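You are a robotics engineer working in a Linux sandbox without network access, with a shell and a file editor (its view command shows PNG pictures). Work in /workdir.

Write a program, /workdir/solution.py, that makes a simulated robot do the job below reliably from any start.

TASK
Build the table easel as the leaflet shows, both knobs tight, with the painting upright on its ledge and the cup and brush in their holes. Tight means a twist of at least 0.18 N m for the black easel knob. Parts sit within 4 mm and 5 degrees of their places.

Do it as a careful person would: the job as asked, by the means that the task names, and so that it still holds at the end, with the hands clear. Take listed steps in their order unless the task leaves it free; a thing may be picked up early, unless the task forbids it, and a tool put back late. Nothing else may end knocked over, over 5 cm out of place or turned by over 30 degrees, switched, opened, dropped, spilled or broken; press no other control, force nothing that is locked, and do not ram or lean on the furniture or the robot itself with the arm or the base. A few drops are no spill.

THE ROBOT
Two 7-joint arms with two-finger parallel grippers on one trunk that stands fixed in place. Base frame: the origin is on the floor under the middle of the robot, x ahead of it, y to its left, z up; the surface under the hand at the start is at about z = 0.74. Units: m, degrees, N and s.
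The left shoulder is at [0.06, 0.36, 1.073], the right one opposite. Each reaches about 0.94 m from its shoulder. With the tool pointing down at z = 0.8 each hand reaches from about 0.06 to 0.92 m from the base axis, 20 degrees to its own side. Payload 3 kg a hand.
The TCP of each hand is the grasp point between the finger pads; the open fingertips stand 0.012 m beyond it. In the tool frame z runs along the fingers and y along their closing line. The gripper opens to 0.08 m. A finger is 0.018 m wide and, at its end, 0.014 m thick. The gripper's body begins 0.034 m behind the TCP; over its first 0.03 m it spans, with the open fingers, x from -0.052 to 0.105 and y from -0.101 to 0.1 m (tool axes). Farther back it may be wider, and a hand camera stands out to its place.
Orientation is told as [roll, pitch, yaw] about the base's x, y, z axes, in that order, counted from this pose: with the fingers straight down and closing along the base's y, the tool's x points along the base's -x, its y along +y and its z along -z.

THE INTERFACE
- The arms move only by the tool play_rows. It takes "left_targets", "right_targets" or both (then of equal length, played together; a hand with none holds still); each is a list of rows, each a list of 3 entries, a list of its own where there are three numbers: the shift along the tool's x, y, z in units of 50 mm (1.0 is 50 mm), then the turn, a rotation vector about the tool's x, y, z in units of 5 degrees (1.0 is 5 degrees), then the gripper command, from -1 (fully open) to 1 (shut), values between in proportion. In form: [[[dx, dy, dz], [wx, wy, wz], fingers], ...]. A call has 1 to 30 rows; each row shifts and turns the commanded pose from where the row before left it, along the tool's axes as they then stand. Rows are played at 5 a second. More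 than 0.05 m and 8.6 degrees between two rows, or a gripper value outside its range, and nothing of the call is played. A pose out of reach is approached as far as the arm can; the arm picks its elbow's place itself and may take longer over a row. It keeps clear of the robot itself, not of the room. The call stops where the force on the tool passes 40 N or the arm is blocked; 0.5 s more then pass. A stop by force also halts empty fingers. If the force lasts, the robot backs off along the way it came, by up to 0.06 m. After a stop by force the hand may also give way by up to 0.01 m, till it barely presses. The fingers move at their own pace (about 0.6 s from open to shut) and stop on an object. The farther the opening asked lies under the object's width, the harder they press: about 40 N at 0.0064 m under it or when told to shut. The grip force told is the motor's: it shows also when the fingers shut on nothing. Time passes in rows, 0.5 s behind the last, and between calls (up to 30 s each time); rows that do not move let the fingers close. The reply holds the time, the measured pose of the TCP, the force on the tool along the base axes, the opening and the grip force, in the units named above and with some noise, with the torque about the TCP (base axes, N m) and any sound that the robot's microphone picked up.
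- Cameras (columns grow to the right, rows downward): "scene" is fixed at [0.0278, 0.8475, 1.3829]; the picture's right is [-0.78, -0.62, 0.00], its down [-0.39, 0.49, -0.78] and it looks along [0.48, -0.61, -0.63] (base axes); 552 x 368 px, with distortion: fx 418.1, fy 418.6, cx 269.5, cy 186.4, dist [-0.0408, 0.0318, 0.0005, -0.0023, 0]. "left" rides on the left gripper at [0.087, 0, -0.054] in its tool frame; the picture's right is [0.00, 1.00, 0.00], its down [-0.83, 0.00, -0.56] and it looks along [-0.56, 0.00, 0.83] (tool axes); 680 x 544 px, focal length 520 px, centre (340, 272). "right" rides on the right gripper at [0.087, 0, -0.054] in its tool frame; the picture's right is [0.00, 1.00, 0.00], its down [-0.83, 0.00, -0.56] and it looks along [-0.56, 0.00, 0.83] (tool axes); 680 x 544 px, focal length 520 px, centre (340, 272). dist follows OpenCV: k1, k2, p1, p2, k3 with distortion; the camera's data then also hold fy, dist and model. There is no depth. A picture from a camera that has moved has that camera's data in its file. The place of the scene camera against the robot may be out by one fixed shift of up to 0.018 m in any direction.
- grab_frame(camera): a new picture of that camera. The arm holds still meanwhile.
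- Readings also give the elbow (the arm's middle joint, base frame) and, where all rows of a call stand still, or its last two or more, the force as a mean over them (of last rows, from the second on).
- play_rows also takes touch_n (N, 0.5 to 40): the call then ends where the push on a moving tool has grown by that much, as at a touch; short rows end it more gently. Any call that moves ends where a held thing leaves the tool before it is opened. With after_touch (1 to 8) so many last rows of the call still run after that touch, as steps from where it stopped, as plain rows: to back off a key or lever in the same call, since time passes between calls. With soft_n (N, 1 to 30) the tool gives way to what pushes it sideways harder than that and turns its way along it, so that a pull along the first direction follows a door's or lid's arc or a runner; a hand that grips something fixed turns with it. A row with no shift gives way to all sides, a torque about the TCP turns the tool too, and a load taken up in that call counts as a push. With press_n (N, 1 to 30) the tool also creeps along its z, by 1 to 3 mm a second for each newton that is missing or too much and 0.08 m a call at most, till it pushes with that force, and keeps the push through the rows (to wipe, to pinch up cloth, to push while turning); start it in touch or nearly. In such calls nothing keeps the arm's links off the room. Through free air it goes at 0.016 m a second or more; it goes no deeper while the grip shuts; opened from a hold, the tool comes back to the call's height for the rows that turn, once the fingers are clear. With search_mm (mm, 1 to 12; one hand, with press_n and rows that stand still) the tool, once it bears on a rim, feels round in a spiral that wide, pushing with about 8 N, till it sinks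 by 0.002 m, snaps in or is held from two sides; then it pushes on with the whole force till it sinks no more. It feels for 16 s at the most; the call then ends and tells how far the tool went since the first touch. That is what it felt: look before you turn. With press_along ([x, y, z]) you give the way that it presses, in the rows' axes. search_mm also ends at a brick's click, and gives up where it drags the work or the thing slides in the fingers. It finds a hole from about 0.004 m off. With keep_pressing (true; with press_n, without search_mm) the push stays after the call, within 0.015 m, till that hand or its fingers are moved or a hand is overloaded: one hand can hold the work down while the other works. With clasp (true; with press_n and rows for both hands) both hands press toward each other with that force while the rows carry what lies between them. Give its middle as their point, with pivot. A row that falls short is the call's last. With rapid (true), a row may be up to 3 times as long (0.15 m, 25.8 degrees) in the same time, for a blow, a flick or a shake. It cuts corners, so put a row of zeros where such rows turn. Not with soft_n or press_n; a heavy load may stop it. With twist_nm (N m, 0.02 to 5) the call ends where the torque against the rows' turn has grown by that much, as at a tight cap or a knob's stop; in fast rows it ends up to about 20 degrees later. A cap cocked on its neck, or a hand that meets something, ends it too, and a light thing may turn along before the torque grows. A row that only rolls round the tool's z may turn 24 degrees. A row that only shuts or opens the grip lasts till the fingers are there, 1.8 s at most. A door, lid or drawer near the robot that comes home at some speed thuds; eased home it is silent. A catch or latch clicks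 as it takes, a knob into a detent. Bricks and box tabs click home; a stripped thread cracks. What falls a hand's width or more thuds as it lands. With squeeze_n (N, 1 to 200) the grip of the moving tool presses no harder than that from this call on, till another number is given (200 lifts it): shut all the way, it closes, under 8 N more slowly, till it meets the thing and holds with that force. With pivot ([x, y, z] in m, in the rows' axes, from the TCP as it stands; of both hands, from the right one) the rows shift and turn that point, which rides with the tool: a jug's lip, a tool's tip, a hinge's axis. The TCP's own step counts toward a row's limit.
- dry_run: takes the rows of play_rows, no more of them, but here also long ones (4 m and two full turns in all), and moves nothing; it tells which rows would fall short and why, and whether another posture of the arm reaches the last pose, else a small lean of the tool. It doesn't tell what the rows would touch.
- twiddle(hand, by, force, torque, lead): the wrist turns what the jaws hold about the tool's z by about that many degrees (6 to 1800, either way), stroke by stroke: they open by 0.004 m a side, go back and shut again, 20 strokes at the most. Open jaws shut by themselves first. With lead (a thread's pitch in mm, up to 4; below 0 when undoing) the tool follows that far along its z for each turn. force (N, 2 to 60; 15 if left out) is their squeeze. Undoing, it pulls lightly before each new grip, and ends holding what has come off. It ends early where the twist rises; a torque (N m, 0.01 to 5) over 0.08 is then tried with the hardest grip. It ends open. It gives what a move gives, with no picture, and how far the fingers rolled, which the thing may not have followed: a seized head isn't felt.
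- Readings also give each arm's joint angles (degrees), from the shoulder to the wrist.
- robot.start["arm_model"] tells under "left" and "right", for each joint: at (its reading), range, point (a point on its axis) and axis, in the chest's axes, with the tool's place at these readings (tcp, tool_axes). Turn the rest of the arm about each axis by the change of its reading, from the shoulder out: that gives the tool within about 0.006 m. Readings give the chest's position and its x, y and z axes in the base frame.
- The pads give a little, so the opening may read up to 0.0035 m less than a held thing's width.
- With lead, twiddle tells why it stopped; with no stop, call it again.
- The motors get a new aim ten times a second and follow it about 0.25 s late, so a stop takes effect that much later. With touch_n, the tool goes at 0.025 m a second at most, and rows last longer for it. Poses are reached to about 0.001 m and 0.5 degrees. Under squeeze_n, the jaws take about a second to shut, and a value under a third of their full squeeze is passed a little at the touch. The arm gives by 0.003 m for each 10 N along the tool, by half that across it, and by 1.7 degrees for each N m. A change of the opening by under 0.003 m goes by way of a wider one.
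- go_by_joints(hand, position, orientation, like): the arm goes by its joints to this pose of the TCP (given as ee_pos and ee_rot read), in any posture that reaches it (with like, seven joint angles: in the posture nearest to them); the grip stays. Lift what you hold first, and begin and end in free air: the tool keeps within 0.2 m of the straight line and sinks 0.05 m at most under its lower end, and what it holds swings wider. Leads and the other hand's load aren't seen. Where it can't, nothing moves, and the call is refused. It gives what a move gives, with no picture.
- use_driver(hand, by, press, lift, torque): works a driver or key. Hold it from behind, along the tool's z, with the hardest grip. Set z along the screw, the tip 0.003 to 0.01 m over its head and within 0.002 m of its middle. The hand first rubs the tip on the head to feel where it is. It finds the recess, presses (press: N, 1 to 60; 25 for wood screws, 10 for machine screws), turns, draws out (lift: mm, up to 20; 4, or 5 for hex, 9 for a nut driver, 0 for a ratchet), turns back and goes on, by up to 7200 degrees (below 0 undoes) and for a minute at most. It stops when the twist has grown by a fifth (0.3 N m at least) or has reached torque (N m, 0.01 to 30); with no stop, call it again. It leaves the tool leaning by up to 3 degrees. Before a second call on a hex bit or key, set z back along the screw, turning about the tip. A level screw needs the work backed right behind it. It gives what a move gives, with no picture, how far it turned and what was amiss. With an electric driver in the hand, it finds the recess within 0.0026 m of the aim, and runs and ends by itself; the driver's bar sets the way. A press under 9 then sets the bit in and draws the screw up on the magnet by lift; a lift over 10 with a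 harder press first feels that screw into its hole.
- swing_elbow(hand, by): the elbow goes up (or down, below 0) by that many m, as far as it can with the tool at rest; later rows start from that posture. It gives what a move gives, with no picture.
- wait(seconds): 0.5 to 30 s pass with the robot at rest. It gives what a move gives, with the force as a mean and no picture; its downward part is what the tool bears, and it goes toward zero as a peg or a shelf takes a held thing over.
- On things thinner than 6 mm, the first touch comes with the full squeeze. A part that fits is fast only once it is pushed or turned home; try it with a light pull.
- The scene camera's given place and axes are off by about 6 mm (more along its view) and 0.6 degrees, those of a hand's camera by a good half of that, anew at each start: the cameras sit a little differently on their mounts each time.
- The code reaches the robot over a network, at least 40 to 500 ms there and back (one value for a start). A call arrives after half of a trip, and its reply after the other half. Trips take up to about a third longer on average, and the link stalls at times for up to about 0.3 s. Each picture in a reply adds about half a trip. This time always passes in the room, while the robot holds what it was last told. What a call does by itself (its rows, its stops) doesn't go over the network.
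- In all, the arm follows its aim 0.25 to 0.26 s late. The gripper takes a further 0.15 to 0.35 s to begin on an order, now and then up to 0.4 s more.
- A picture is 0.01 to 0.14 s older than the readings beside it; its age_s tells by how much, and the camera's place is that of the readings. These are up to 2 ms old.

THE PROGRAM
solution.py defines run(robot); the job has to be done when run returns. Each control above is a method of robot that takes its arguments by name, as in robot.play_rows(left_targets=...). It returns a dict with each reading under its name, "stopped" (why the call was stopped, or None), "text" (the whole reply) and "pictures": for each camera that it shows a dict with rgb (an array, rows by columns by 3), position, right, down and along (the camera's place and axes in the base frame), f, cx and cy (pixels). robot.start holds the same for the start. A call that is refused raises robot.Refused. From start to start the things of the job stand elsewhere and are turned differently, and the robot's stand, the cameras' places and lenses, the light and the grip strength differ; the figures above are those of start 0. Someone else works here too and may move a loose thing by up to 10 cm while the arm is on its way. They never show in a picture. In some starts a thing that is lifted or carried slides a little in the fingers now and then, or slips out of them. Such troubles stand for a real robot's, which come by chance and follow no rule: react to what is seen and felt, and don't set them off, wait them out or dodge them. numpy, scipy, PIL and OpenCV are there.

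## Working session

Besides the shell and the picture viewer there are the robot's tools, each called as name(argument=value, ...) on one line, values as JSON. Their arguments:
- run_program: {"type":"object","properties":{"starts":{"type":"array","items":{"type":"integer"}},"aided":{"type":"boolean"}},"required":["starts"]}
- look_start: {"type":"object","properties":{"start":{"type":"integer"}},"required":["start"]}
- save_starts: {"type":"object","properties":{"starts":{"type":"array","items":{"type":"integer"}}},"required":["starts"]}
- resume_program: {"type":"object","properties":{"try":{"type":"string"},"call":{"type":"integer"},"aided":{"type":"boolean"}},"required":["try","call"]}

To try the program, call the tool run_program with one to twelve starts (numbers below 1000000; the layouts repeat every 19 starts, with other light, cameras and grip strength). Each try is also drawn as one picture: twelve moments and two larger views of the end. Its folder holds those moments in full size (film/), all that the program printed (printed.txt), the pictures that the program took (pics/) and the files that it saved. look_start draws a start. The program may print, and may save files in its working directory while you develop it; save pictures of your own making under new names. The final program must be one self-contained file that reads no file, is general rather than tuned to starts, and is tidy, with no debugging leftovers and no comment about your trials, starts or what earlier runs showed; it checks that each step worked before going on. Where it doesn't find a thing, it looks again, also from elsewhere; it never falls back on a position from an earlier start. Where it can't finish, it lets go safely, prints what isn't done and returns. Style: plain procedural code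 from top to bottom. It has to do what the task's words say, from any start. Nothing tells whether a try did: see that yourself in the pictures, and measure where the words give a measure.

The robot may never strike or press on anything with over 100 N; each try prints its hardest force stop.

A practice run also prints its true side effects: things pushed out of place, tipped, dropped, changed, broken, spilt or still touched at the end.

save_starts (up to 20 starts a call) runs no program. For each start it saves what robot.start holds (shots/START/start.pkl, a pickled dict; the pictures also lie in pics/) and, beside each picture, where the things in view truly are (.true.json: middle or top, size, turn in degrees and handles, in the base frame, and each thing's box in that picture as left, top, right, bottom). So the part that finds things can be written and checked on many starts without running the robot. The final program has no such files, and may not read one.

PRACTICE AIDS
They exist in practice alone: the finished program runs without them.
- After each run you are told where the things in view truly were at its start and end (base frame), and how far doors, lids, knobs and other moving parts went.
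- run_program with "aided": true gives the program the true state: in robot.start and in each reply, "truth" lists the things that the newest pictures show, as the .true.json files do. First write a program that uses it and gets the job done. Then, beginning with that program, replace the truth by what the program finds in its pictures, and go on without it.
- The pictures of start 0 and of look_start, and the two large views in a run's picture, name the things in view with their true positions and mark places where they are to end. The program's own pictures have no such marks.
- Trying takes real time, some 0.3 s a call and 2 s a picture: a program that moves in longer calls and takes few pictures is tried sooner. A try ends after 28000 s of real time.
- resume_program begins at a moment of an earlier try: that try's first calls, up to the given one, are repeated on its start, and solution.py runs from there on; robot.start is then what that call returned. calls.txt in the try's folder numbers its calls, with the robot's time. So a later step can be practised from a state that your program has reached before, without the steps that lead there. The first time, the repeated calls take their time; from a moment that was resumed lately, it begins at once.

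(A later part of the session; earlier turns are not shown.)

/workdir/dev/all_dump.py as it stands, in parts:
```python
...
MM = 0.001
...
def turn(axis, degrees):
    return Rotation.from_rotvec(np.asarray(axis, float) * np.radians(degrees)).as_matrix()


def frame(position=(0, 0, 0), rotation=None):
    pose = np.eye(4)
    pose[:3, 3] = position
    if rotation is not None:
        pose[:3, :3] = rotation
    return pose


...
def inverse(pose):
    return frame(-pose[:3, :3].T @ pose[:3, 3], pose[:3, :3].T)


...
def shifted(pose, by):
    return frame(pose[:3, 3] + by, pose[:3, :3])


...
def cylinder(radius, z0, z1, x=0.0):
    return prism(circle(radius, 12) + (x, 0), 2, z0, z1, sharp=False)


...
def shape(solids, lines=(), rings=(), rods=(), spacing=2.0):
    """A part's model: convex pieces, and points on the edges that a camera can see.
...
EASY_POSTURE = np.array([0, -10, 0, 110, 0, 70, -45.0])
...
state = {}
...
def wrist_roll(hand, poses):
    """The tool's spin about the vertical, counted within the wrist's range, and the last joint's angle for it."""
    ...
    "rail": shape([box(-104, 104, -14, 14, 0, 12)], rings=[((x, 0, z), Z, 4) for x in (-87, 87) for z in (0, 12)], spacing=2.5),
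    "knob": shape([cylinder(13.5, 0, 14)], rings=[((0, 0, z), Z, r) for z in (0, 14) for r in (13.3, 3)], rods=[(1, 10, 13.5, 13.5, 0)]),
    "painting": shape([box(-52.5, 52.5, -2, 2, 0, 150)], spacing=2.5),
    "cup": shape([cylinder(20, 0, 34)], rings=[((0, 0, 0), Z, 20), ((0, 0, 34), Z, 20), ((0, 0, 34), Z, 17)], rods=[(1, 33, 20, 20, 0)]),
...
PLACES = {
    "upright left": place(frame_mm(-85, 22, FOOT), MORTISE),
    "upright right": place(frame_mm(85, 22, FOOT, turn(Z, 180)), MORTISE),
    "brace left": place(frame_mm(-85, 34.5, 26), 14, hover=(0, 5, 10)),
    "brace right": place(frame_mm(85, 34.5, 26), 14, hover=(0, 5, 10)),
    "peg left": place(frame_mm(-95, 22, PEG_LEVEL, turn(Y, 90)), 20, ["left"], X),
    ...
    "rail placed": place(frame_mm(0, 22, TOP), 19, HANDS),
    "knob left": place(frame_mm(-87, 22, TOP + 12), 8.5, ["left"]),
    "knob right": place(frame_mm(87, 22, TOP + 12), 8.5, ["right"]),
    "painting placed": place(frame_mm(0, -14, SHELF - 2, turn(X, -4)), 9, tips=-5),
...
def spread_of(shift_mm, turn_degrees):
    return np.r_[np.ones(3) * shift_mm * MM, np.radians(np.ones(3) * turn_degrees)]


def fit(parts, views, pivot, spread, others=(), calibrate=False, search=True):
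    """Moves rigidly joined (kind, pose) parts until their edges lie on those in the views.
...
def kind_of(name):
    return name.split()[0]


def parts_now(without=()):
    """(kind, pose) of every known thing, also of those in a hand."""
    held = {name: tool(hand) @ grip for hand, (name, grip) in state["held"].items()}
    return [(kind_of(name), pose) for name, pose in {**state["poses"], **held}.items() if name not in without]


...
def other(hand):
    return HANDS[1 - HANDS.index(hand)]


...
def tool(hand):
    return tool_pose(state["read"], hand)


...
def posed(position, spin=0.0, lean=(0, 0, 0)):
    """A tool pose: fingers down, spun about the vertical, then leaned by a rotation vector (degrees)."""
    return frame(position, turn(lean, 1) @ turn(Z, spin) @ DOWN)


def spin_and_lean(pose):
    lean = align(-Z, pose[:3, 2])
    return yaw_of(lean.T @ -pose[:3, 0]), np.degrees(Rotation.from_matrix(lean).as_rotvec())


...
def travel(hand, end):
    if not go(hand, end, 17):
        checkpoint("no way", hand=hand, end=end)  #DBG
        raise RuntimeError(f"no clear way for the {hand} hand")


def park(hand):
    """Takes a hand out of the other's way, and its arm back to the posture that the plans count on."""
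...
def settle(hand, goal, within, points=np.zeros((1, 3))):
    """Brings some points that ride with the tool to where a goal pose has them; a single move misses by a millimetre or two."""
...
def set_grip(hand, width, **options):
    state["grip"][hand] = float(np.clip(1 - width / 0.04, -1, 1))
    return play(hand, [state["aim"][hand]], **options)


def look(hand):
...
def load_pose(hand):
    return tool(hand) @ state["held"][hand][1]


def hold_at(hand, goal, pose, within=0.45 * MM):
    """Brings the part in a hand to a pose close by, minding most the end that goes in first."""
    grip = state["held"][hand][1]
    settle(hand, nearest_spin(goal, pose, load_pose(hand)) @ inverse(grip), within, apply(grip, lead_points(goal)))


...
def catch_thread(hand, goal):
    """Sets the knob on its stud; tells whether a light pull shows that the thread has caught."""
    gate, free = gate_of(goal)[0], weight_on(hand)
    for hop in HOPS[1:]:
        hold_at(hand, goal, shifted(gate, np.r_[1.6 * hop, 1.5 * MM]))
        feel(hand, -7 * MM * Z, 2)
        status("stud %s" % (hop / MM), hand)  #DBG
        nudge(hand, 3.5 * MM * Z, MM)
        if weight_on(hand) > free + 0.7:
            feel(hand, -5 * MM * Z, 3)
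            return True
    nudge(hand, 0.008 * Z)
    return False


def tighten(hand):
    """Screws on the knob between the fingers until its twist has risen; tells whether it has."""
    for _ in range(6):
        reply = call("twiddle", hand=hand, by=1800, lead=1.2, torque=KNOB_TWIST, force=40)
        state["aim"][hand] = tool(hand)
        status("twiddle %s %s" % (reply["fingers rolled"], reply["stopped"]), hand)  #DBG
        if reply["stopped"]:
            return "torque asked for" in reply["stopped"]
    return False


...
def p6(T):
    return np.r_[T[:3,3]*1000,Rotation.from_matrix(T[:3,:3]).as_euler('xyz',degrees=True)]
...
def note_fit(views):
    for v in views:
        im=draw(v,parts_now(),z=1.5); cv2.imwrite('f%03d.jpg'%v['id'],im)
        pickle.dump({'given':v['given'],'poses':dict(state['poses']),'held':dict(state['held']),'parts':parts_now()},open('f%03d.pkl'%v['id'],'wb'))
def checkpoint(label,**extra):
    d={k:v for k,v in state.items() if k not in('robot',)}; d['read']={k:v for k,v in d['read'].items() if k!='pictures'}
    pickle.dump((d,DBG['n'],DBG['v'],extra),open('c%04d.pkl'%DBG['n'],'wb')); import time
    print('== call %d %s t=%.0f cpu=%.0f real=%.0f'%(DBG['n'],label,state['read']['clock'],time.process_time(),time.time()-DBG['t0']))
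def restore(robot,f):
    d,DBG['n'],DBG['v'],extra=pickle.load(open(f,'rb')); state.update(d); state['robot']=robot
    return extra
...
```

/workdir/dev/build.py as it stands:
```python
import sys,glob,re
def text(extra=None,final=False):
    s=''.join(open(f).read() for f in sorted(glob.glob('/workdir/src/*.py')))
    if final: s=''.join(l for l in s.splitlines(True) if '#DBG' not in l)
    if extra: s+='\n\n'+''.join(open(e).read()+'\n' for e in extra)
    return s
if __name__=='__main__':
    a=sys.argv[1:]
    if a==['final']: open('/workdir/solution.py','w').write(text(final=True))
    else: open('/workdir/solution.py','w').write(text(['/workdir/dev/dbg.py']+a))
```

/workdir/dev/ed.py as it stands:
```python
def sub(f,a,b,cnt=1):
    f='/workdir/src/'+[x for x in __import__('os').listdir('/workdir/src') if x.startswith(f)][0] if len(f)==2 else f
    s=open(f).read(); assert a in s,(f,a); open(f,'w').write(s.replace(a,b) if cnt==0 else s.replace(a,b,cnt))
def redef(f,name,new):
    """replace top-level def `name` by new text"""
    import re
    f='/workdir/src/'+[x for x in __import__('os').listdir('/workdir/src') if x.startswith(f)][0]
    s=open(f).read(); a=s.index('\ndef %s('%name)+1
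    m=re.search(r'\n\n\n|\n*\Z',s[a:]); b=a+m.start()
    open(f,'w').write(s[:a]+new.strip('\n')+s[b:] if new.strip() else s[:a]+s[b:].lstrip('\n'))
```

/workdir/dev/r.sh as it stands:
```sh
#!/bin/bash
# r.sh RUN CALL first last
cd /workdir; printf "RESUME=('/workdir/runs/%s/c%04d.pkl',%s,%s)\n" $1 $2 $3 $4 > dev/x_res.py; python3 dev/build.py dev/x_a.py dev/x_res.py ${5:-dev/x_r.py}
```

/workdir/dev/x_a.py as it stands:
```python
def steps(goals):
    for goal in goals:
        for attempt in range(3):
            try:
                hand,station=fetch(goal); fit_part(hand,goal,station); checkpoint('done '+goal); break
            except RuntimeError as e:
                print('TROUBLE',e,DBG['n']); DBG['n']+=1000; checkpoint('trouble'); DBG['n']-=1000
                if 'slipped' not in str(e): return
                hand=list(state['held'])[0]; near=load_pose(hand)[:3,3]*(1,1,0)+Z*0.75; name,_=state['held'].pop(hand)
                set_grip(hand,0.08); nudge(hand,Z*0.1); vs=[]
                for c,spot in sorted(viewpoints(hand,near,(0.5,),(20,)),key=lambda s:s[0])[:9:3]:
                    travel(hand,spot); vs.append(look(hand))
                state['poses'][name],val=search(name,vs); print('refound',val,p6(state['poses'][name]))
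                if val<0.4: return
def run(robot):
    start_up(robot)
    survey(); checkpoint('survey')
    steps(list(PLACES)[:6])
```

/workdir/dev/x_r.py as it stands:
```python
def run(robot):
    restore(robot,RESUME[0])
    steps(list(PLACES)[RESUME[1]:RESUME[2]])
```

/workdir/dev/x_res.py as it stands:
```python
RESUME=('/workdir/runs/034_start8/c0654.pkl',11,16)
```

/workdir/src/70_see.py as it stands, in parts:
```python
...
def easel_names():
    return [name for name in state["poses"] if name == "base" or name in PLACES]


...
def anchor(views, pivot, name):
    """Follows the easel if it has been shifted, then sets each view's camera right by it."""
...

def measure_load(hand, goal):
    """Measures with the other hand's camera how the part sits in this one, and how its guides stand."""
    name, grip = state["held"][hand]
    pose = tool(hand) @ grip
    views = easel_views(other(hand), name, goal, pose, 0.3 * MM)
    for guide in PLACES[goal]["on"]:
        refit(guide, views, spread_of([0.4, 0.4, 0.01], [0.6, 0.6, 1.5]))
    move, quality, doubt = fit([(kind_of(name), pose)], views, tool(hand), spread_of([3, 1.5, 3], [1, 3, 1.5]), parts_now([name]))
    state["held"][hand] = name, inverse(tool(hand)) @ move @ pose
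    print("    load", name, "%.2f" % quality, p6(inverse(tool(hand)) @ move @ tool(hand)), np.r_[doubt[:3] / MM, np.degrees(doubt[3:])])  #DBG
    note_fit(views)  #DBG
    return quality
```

View /workdir/dev/a.png

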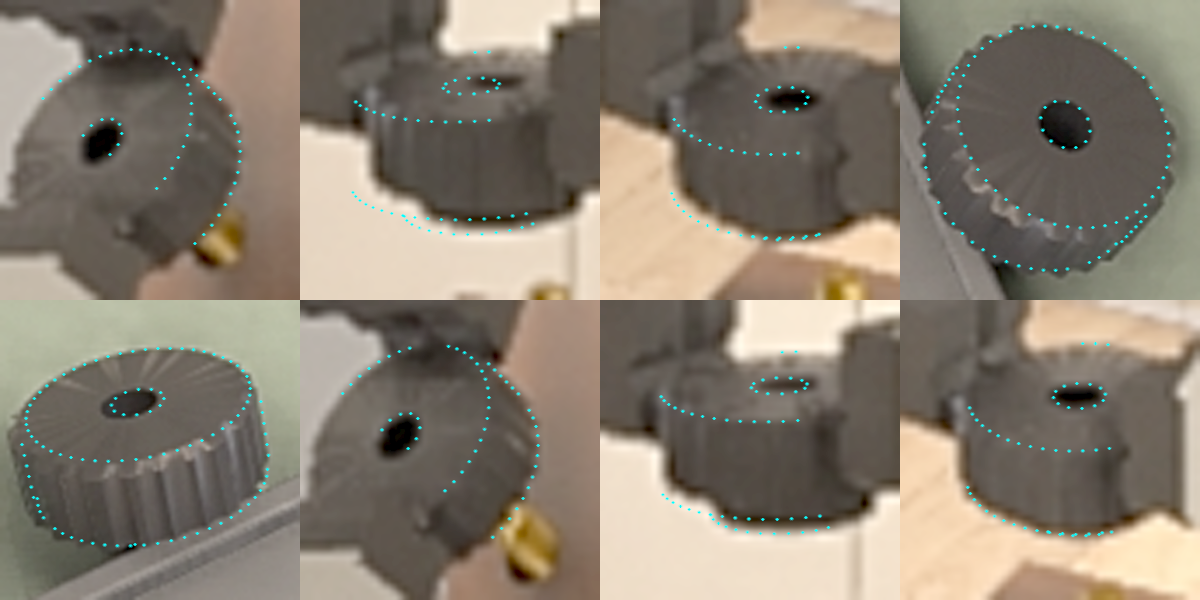

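```bash
cd /workdir/dev; python3 - <<'E'
from ed import *
sub('20','''    "knob": shape([cylinder(13.5, 0, 14)], rings=[((0, 0, z), Z, r) for z in (0, 14) for r in (13.3, 3)], rods=[(1, 10, 13.5, 13.5, 0)]),
''','''    "stud": shape([cylinder(2.6, 198, 217, -2)], rings=[((-2, 0, 217), Z, 2)], rods=[(199, 216, 2.6, 2.6, -2)] * 2),
    "knob": shape([cylinder(13.5, 3.3, 14), cylinder(8.5, 0, 3.3)], rods=[(4, 12.5, 13.7, 13.7, 0), (0.3, 3, 8.5, 8.5, 0)],
                  rings=[((0, 0, z), Z, r) for z, r in ((14, 12.9), (14, 3), (3.3, 13.4), (0, 8.5), (0, 3))]),
''')
sub('20','TOP + 12), 8.5, ["left"])','TOP + 12), 7, ["left"], hover=(0, 0, 18))')
sub('20','TOP + 12), 8.5, ["right"])','TOP + 12), 7, ["right"], hover=(0, 0, 18))')
open('/workdir/src/70_see.py','a').write('''

def measure_knob(hand, goal):
    """Finds the stud from two sides, and the knob above it, with the camera of the hand that holds the knob."""
    name, grip = state["held"][hand]
    views, guide = [look(hand)], PLACES[goal]["on"][0]
    about = frame(load_pose(hand)[:3, 3])
    turned = [about @ frame(rotation=turn(Z, angle)) @ inverse(about) @ state["aim"][hand] for angle in (80, -80)]
    travel(hand, min(turned, key=lambda pose: abs(wrist_roll(hand, pose)[1] - EASY_POSTURE[6])))
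    views.append(look(hand))
    anchor(views, about, name)
    pose, others = state["poses"][guide], parts_now([guide])
    move, quality, _ = fit([("stud", pose)], views, pose, spread_of([0.01, 0.01, 0.3], [0.4, 0.4, 0.01]), others)
    state["poses"][guide] = move @ pose
    print("    stud", "%.2f" % quality, p6(inverse(state["poses"]["base"] @ PLACES[guide]["pose"]) @ move @ pose))  #DBG
    move, quality, doubt = fit([("knob", load_pose(hand))], views[1:], tool(hand), spread_of([2, 1.5, 1.5], [0.5, 2, 0.01]), parts_now([name]))
    state["held"][hand] = name, inverse(tool(hand)) @ move @ load_pose(hand)
    print("    load", name, "%.2f" % quality, p6(inverse(tool(hand)) @ move @ tool(hand)), np.r_[doubt[:3] / MM, np.degrees(doubt[3:])])  #DBG
    note_fit(views)  #DBG
''')
sub('80','''    measure_load(hand, goal)
    park(other(hand))''','''    (measure_knob if kind_of(goal) == "knob" else measure_load)(hand, goal)
    park(other(hand))''')
sub('80','''        hold_at(hand, goal, shifted(gate, np.r_[1.6 * hop, 1.5 * MM]))
''','''        hold_at(hand, goal, shifted(gate, 2.3 * tool(hand)[:3, :2] @ hop + 3 * MM * Z), 0.6 * MM)
''')
sub('80','''    tighten(hand)
''','''    set_grip(hand, 0.042)
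    settle(hand, posed(load_pose(hand)[:3, 3] + 0.016 * Z, spin_and_lean(tool(hand))[0]), MM)
    checkpoint("caught")  #DBG
    DBG.get("skip") or tighten(hand)
''')
E
cat > x_k.py <<'E'
def run(robot):
    restore(robot,RESUME[0])
    for n in easel_names():
        if n in PLACES: state['poses'][n][2,3]=(state['poses']['base']@PLACES[n]['pose'])[2,3]
    DBG['skip']=True
    steps(list(PLACES)[RESUME[1]:RESUME[2]])
E
cd ..; dev/r.sh 034_start8 654 11 16 dev/x_k.py
```

```text
(no output)
```

resume_program(try="034_start8", call=654, aided=true)

```text
start 8: the program ran to its end; ended at 1933 s after 288 calls; force stops 0; side effects: none; picture: runs/038_start8/film.png
truly, at the start (base frame, m): easel base middle [0.489, 0.207, 0.753], turned 5.0 degrees; easel upright middle [0.526, 0.648, 0.762], turned 5.0 degrees; easel brace middle [0.555, -0.13, 0.77], turned -90.0 degrees; red ledge peg middle [0.474, 0.026, 0.753], turned 0.0 degrees; easel upright middle [0.524, 0.596, 0.762], turned 5.0 degrees; easel brace middle [0.555, -0.175, 0.77], turned -90.0 degrees; red ledge peg middle [0.474, -0.056, 0.753], turned -180.0 degrees; easel ledge middle [0.447, 0.512, 0.769], turned 168.0 degrees; easel slat middle [0.53, -0.015, 0.765], turned -90.0 degrees; easel slat middle [0.575, -0.015, 0.765], turned -90.0 degrees; easel slat middle [0.62, -0.015, 0.765], turned -90.0 degrees; easel top rail middle [0.512, 0.428, 0.758], turned -3.0 degrees; flower painting middle [0.67, -0.015, 0.821], turned -90.0 degrees; teal dipper middle [0.537, -0.261, 0.757], turned 37.0 degrees; purple brush middle [0.66, -0.16, 0.823], turned -90.0 degrees; black easel knob middle [0.418, -0.216, 0.75], turned -127.0 degrees
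truly, at the end (base frame, m): easel base middle [0.489, 0.207, 0.753], turned 5.0 degrees; easel upright middle [0.572, 0.237, 0.855], turned -175.0 degrees; easel brace middle [0.4, 0.257, 0.776], turned 5.0 degrees; red ledge peg middle [0.391, 0.221, 0.801], turned 97.0 degrees; easel upright middle [0.403, 0.222, 0.854], turned 5.0 degrees; easel brace middle [0.569, 0.272, 0.776], turned 5.0 degrees; red ledge peg middle [0.586, 0.239, 0.801], turned -86.0 degrees; easel ledge middle [0.489, 0.217, 0.824], turned 5.0 degrees; easel slat middle [0.488, 0.229, 0.842], turned 5.0 degrees; easel slat middle [0.487, 0.229, 0.92], turned 5.0 degrees; easel slat middle [0.488, 0.229, 0.881], turned -175.0 degrees; easel top rail middle [0.488, 0.23, 0.95], turned 5.0 degrees; flower painting middle [0.491, 0.205, 0.895], turned 5.0 degrees; teal dipper middle [0.574, 0.157, 0.773], turned 28.0 degrees; purple brush middle [0.4, 0.137, 0.823], turned -40.0 degrees; black easel knob middle [0.401, 0.221, 0.969], turned -68.0 degrees
 0 base err [-0.74 -0.77  0.31]
== call 848 done brush placed t=1784 cpu=32 real=429
    view 130 53 doubt 1.11
    view 131 52 doubt 1.06
    look_at cup 0.85 [0.41 0.7  0.34 1.39 0.75 0.01]
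  plan 0.3 cup right [  0.   0.  32. 180.  20.   0.]  drop 0
    pick cup width 38.9 [-0.3   0.27  0.08 -0.43 -0.1  -0.14] dz 0.0 0.0
    view 132 18 doubt 2.09
    view 133 17 doubt 1.17
    view 134 16 doubt 0.98
    anchor 132 0.64 0.85 [ 1.06 -0.24  0.18] [ 0.25  0.54  0.46  0.2   0.28 -0.08]
    anchor 133 0.64 0.83 [ 1.06 -0.24  0.18] [-0.23  1.05  1.29 -0.12 -0.14 -0.13]
    anchor 134 0.64 0.82 [ 1.06 -0.24  0.18] [-1.12 -0.52  0.43  0.22  0.12 -0.14]
    load cup 0.94 [ 0.93  1.09 -0.92 -0.75  2.17  0.69] [0.23 0.28 0.14 0.7  0.78 1.35]
    hop [0. 0.] [ 79.58 -59.23  23.57  -0.11   0.35 -15.53] F [-0.08 -0.8  -0.3 ] T [-0.03  0.   -0.01] w38.9 STOP
    hop [0. 0.] [ 79.78 -59.25  23.87  -0.11   0.35 -15.53] F [ 0.68 -0.26 -1.1 ] T [-0.01  0.02  0.  ] w38.9 STOP
    hop [0.7 0. ] [ 81.26 -58.24  26.27  -0.02   0.4  -15.53] F [0.03 0.3  0.7 ] T [ 0.02  0.02 -0.02] w38.9 STOP
    hop [-0.7  0. ] [ 79.25 -58.24  25.77  -0.02   0.4  -15.53] F [ 0.12  0.19 -1.2 ] T [-0.   -0.    0.01] w38.9 STOP
    hop [0.  0.7] [ 79.55 -57.27  26.07  -0.02   0.4  -15.53] F [-0.12  0.82 -0.5 ] T [-0.02 -0.01 -0.01] w38.9 STOP
    hop [ 0.  -0.7] [ 80.12 -59.88  23.17  -0.11   0.35 -15.53] F [-0.73 -0.33 -0.6 ] T [-0.01 -0.01 -0.01] w38.9 STOP
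    view 135 18 doubt 2.21
    view 136 17 doubt 1.17
    view 137 16 doubt 1.00
    anchor 135 0.66 0.68 [ 0.23 -0.2   0.03] [-0.05  0.4   1.25 -0.29  0.48  0.12]
    anchor 136 0.66 0.82 [ 0.23 -0.2   0.03] [-0.65  1.3   0.97 -0.09 -0.12 -0.17]
    anchor 137 0.66 0.79 [ 0.23 -0.2   0.03] [-0.47 -0.15  0.37  0.3  -0.01 -0.14]
    load cup 0.92 [-1.58 -1.41  0.29  1.37 -2.68 -1.18] [0.31 0.29 0.12 0.64 0.58 1.36]
    hop [0. 0.] [ 80.72 -57.98  20.9    0.17  -0.12 -14.96] F [-0.39  0.14 -1.  ] T [ 0.   -0.06 -0.03] w38.9 
    home [ 79.89 -57.19  17.2    0.17  -0.12 -14.96] F [0.83 1.32 1.5 ] T [-0.04 -0.05 -0.01] w38.9 STOP
    view 138 57 doubt 1.22
    view 139 56 doubt 0.76
    anchor 138 0.76 0.83 [-1.56  1.13 -0.39] [ 0.15 -0.83  0.71 -0.41 -0.07 -0.08]
    anchor 139 0.76 0.86 [-1.56  1.13 -0.39] [-0.07 -0.85  1.19 -0.22 -0.05 -0.04]
    refit cup placed 0.96 [ -0.8   -0.2   -0.02  -0.35   0.14 -14.57]
    TRUE cup placed [0.32 0.78 0.  ] yaw 23.0 tilt 0 base err [-0.95 -0.06  0.13]
== call 942 done cup placed t=1932 cpu=42 real=614
```

```bash
cd /workdir; grep -v "view " runs/038_start8/printed.txt | cut -c1-150 | head -44
```

```text
    look_at knob 2 0.83 [ 1.25  1.13  2.04  7.26 -0.67 -0.36]
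  plan 2.4 knob 2 left [  0.   0.  18. 180.   0. 180.]  drop 0
    pick knob 2 width 26.9 [-0.06 -0.01  0.19 -0.14 -0.14  0.11] dz 0.4 2.5
    anchor 107 0.66 0.73 [ 1.36  0.38 -0.24] [ 2.96 -2.97  0.4   0.98  0.72  0.38]
    anchor 108 0.66 0.87 [ 1.36  0.38 -0.24] [ 0.12  0.44  0.37 -0.16  0.1   0.02]
    stud 0.57 [ 0.25  0.03 -0.52 -0.33 -0.94  0.39]
    load knob 2 0.78 [ 1.25 -1.14 -0.02 -0.37  0.43 -0.  ] [0.32 0.06 0.24 0.28 0.31 0.01]
    stud [0. 0.] [-90.65  22.58 223.08  -0.65  -0.4   50.42] F [-0.3  -1.08 -0.  ] T [ 0.04  0.05 -0.01] w26.9 STOP
== call 691 caught t=1499 cpu=4 real=70
    TRUE knob left [-2.43 -0.12  6.  ] yaw -73.0 tilt 1 base err [ 0.22 -0.91  0.19]
== call 693 done knob left t=1502 cpu=4 real=72
    look_at knob 1 0.82 [ 0.32 -0.51  0.71 -0.77 -0.12  0.01]
  plan 8.2 knob 1 left [  0.   0.  17. 180. -35.   0.] relay drop 0
    pick knob 1 width 26.2 [-0.03  0.28 -0.28  0.07  0.14  0.26] dz 0.1 1.0
    put_down knob 1 [-1.46  0.71  0.42 -0.15  0.26 -0.01]
== call 716 relay knob right t=1555 cpu=20 real=139
    look_at knob 1 0.91 [ 0.95 -1.03 -0.18  2.46 -0.98 -0.04]
  plan 0.6 knob 1 left [  0.   0.  15. 180.   0. 180.]  drop 0
    pick knob 1 width 27.3 [-0.09  0.25  0.75  0.01  0.08  0.32] dz -0.4 1.75
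    anchor 113 0.70 0.87 [-0.77 -0.28 -0.18] [-1.1   0.05 -0.22 -0.05 -0.25  0.21]
    anchor 114 0.70 0.71 [-0.77 -0.28 -0.18] [-0.77  0.22 -0.29  0.19 -0.4   0.41]
    stud 0.73 [ 0.16 -0.49  0.6  -0.11 -0.36  0.01]
    load knob 1 0.71 [ 0.31  0.91 -2.3   0.45 -2.91 -0.01] [0.29 0.06 0.2  0.3  0.38 0.01]
    stud [0. 0.] [ 88.55  22.31 223.49  -0.01   0.4   25.22] F [-0.13 -0.29  0.2 ] T [-0.   -0.04 -0.02] w27.3 STOP
== call 748 caught t=1612 cpu=22 real=209
    TRUE knob right [0.29 0.48 6.  ] yaw 3.0 tilt 0 base err [-0.57 -1.13  0.01]
== call 750 done knob right t=1614 cpu=22 real=211
    look_at painting 0.98 [ 0.21 -0.68  0.31 -0.27 -0.22  0.12]
  plan 0.0 painting right [  0.    0.  153.5 180.    0.    0. ]  drop 0
    pick painting width 3.1 [-0.3   0.06  0.25 -0.31 -0.02 -0.41] dz 0.0 0.0
    anchor 117 0.79 0.82 [ 0.49 -0.83  0.39] [-0.11  0.28  0.23  0.23 -0.01  0.1 ]
    anchor 118 0.79 0.86 [ 0.49 -0.83  0.39] [ 0.55 -0.71 -1.2   1.25 -0.01  0.01]
    anchor 119 0.79 0.82 [ 0.49 -0.83  0.39] [ 0.74  1.    0.66  0.19 -0.11  0.16]
    load painting 0.89 [-2.33  2.33  1.07  0.1  -0.37 -0.1 ] [0.16 0.33 0.09 0.57 0.12 0.19]
    hop [0. 0.] [  0.59 -13.35  83.15  -3.92   0.29  -0.14] F [-0.09  0.11 -0.2 ] T [-0.   -0.02 -0.  ] w3.1 
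    home [  0.51 -12.54  79.3   -4.12   0.19  -0.05] F [-0.37 -0.67  3.8 ] T [-0.13 -0.04  0.02] w3.1 
    anchor 120 0.69 0.81 [-1.31  1.34 -0.19] [ 0.89 -0.28  0.03 -0.09  1.    0.27]
    anchor 121 0.69 0.74 [-1.31  1.34 -0.19] [ 0.25  0.05  0.62 -0.26 -0.05  0.12]
    refit painting placed 0.92 [ 0.98  1.67 -0.36 -4.18 -0.45 -0.34]
    TRUE painting placed [1.82 6.6  0.18] yaw 0.0 tilt 8 base err [-1.33 -0.55  0.22]
== call 798 done painting placed t=1701 cpu=27 real=322
    look_at brush 0.88 [-0.03 -0.3   0.   -0.4   0.6  -0.  ]
  plan 0.0 brush right [  0.   0. 124. 180.   0.   0.]  drop 0
    pick brush width 8.2 [-0.05 -0.32 -0.29 -0.15  0.17 -0.6 ] dz 0.0 0.0
```

```bash
cd /workdir; wc -l src/*.py dev/dbg.py dev/x_*.py dev/build.py; ls runs | tail -5
```

```text
  164 src/10_geometry.py
   78 src/15_hand.py
   74 src/20_kit.py
  183 src/30_fit.py
   65 src/32_colour.py
  104 src/35_room.py
  197 src/40_motion.py
  125 src/50_find.py
  180 src/60_plan.py
  146 src/70_see.py
  221 src/80_work.py
   68 src/90_run.py
   94 dev/dbg.py
   18 dev/x_a.py
    7 dev/x_b.py
    6 dev/x_k.py
    3 dev/x_r.py
    1 dev/x_res.py
    8 dev/x_survey.py
   10 dev/build.py
 1752 total
034_start8
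035_start8
036_start8
037_start8
038_start8
```

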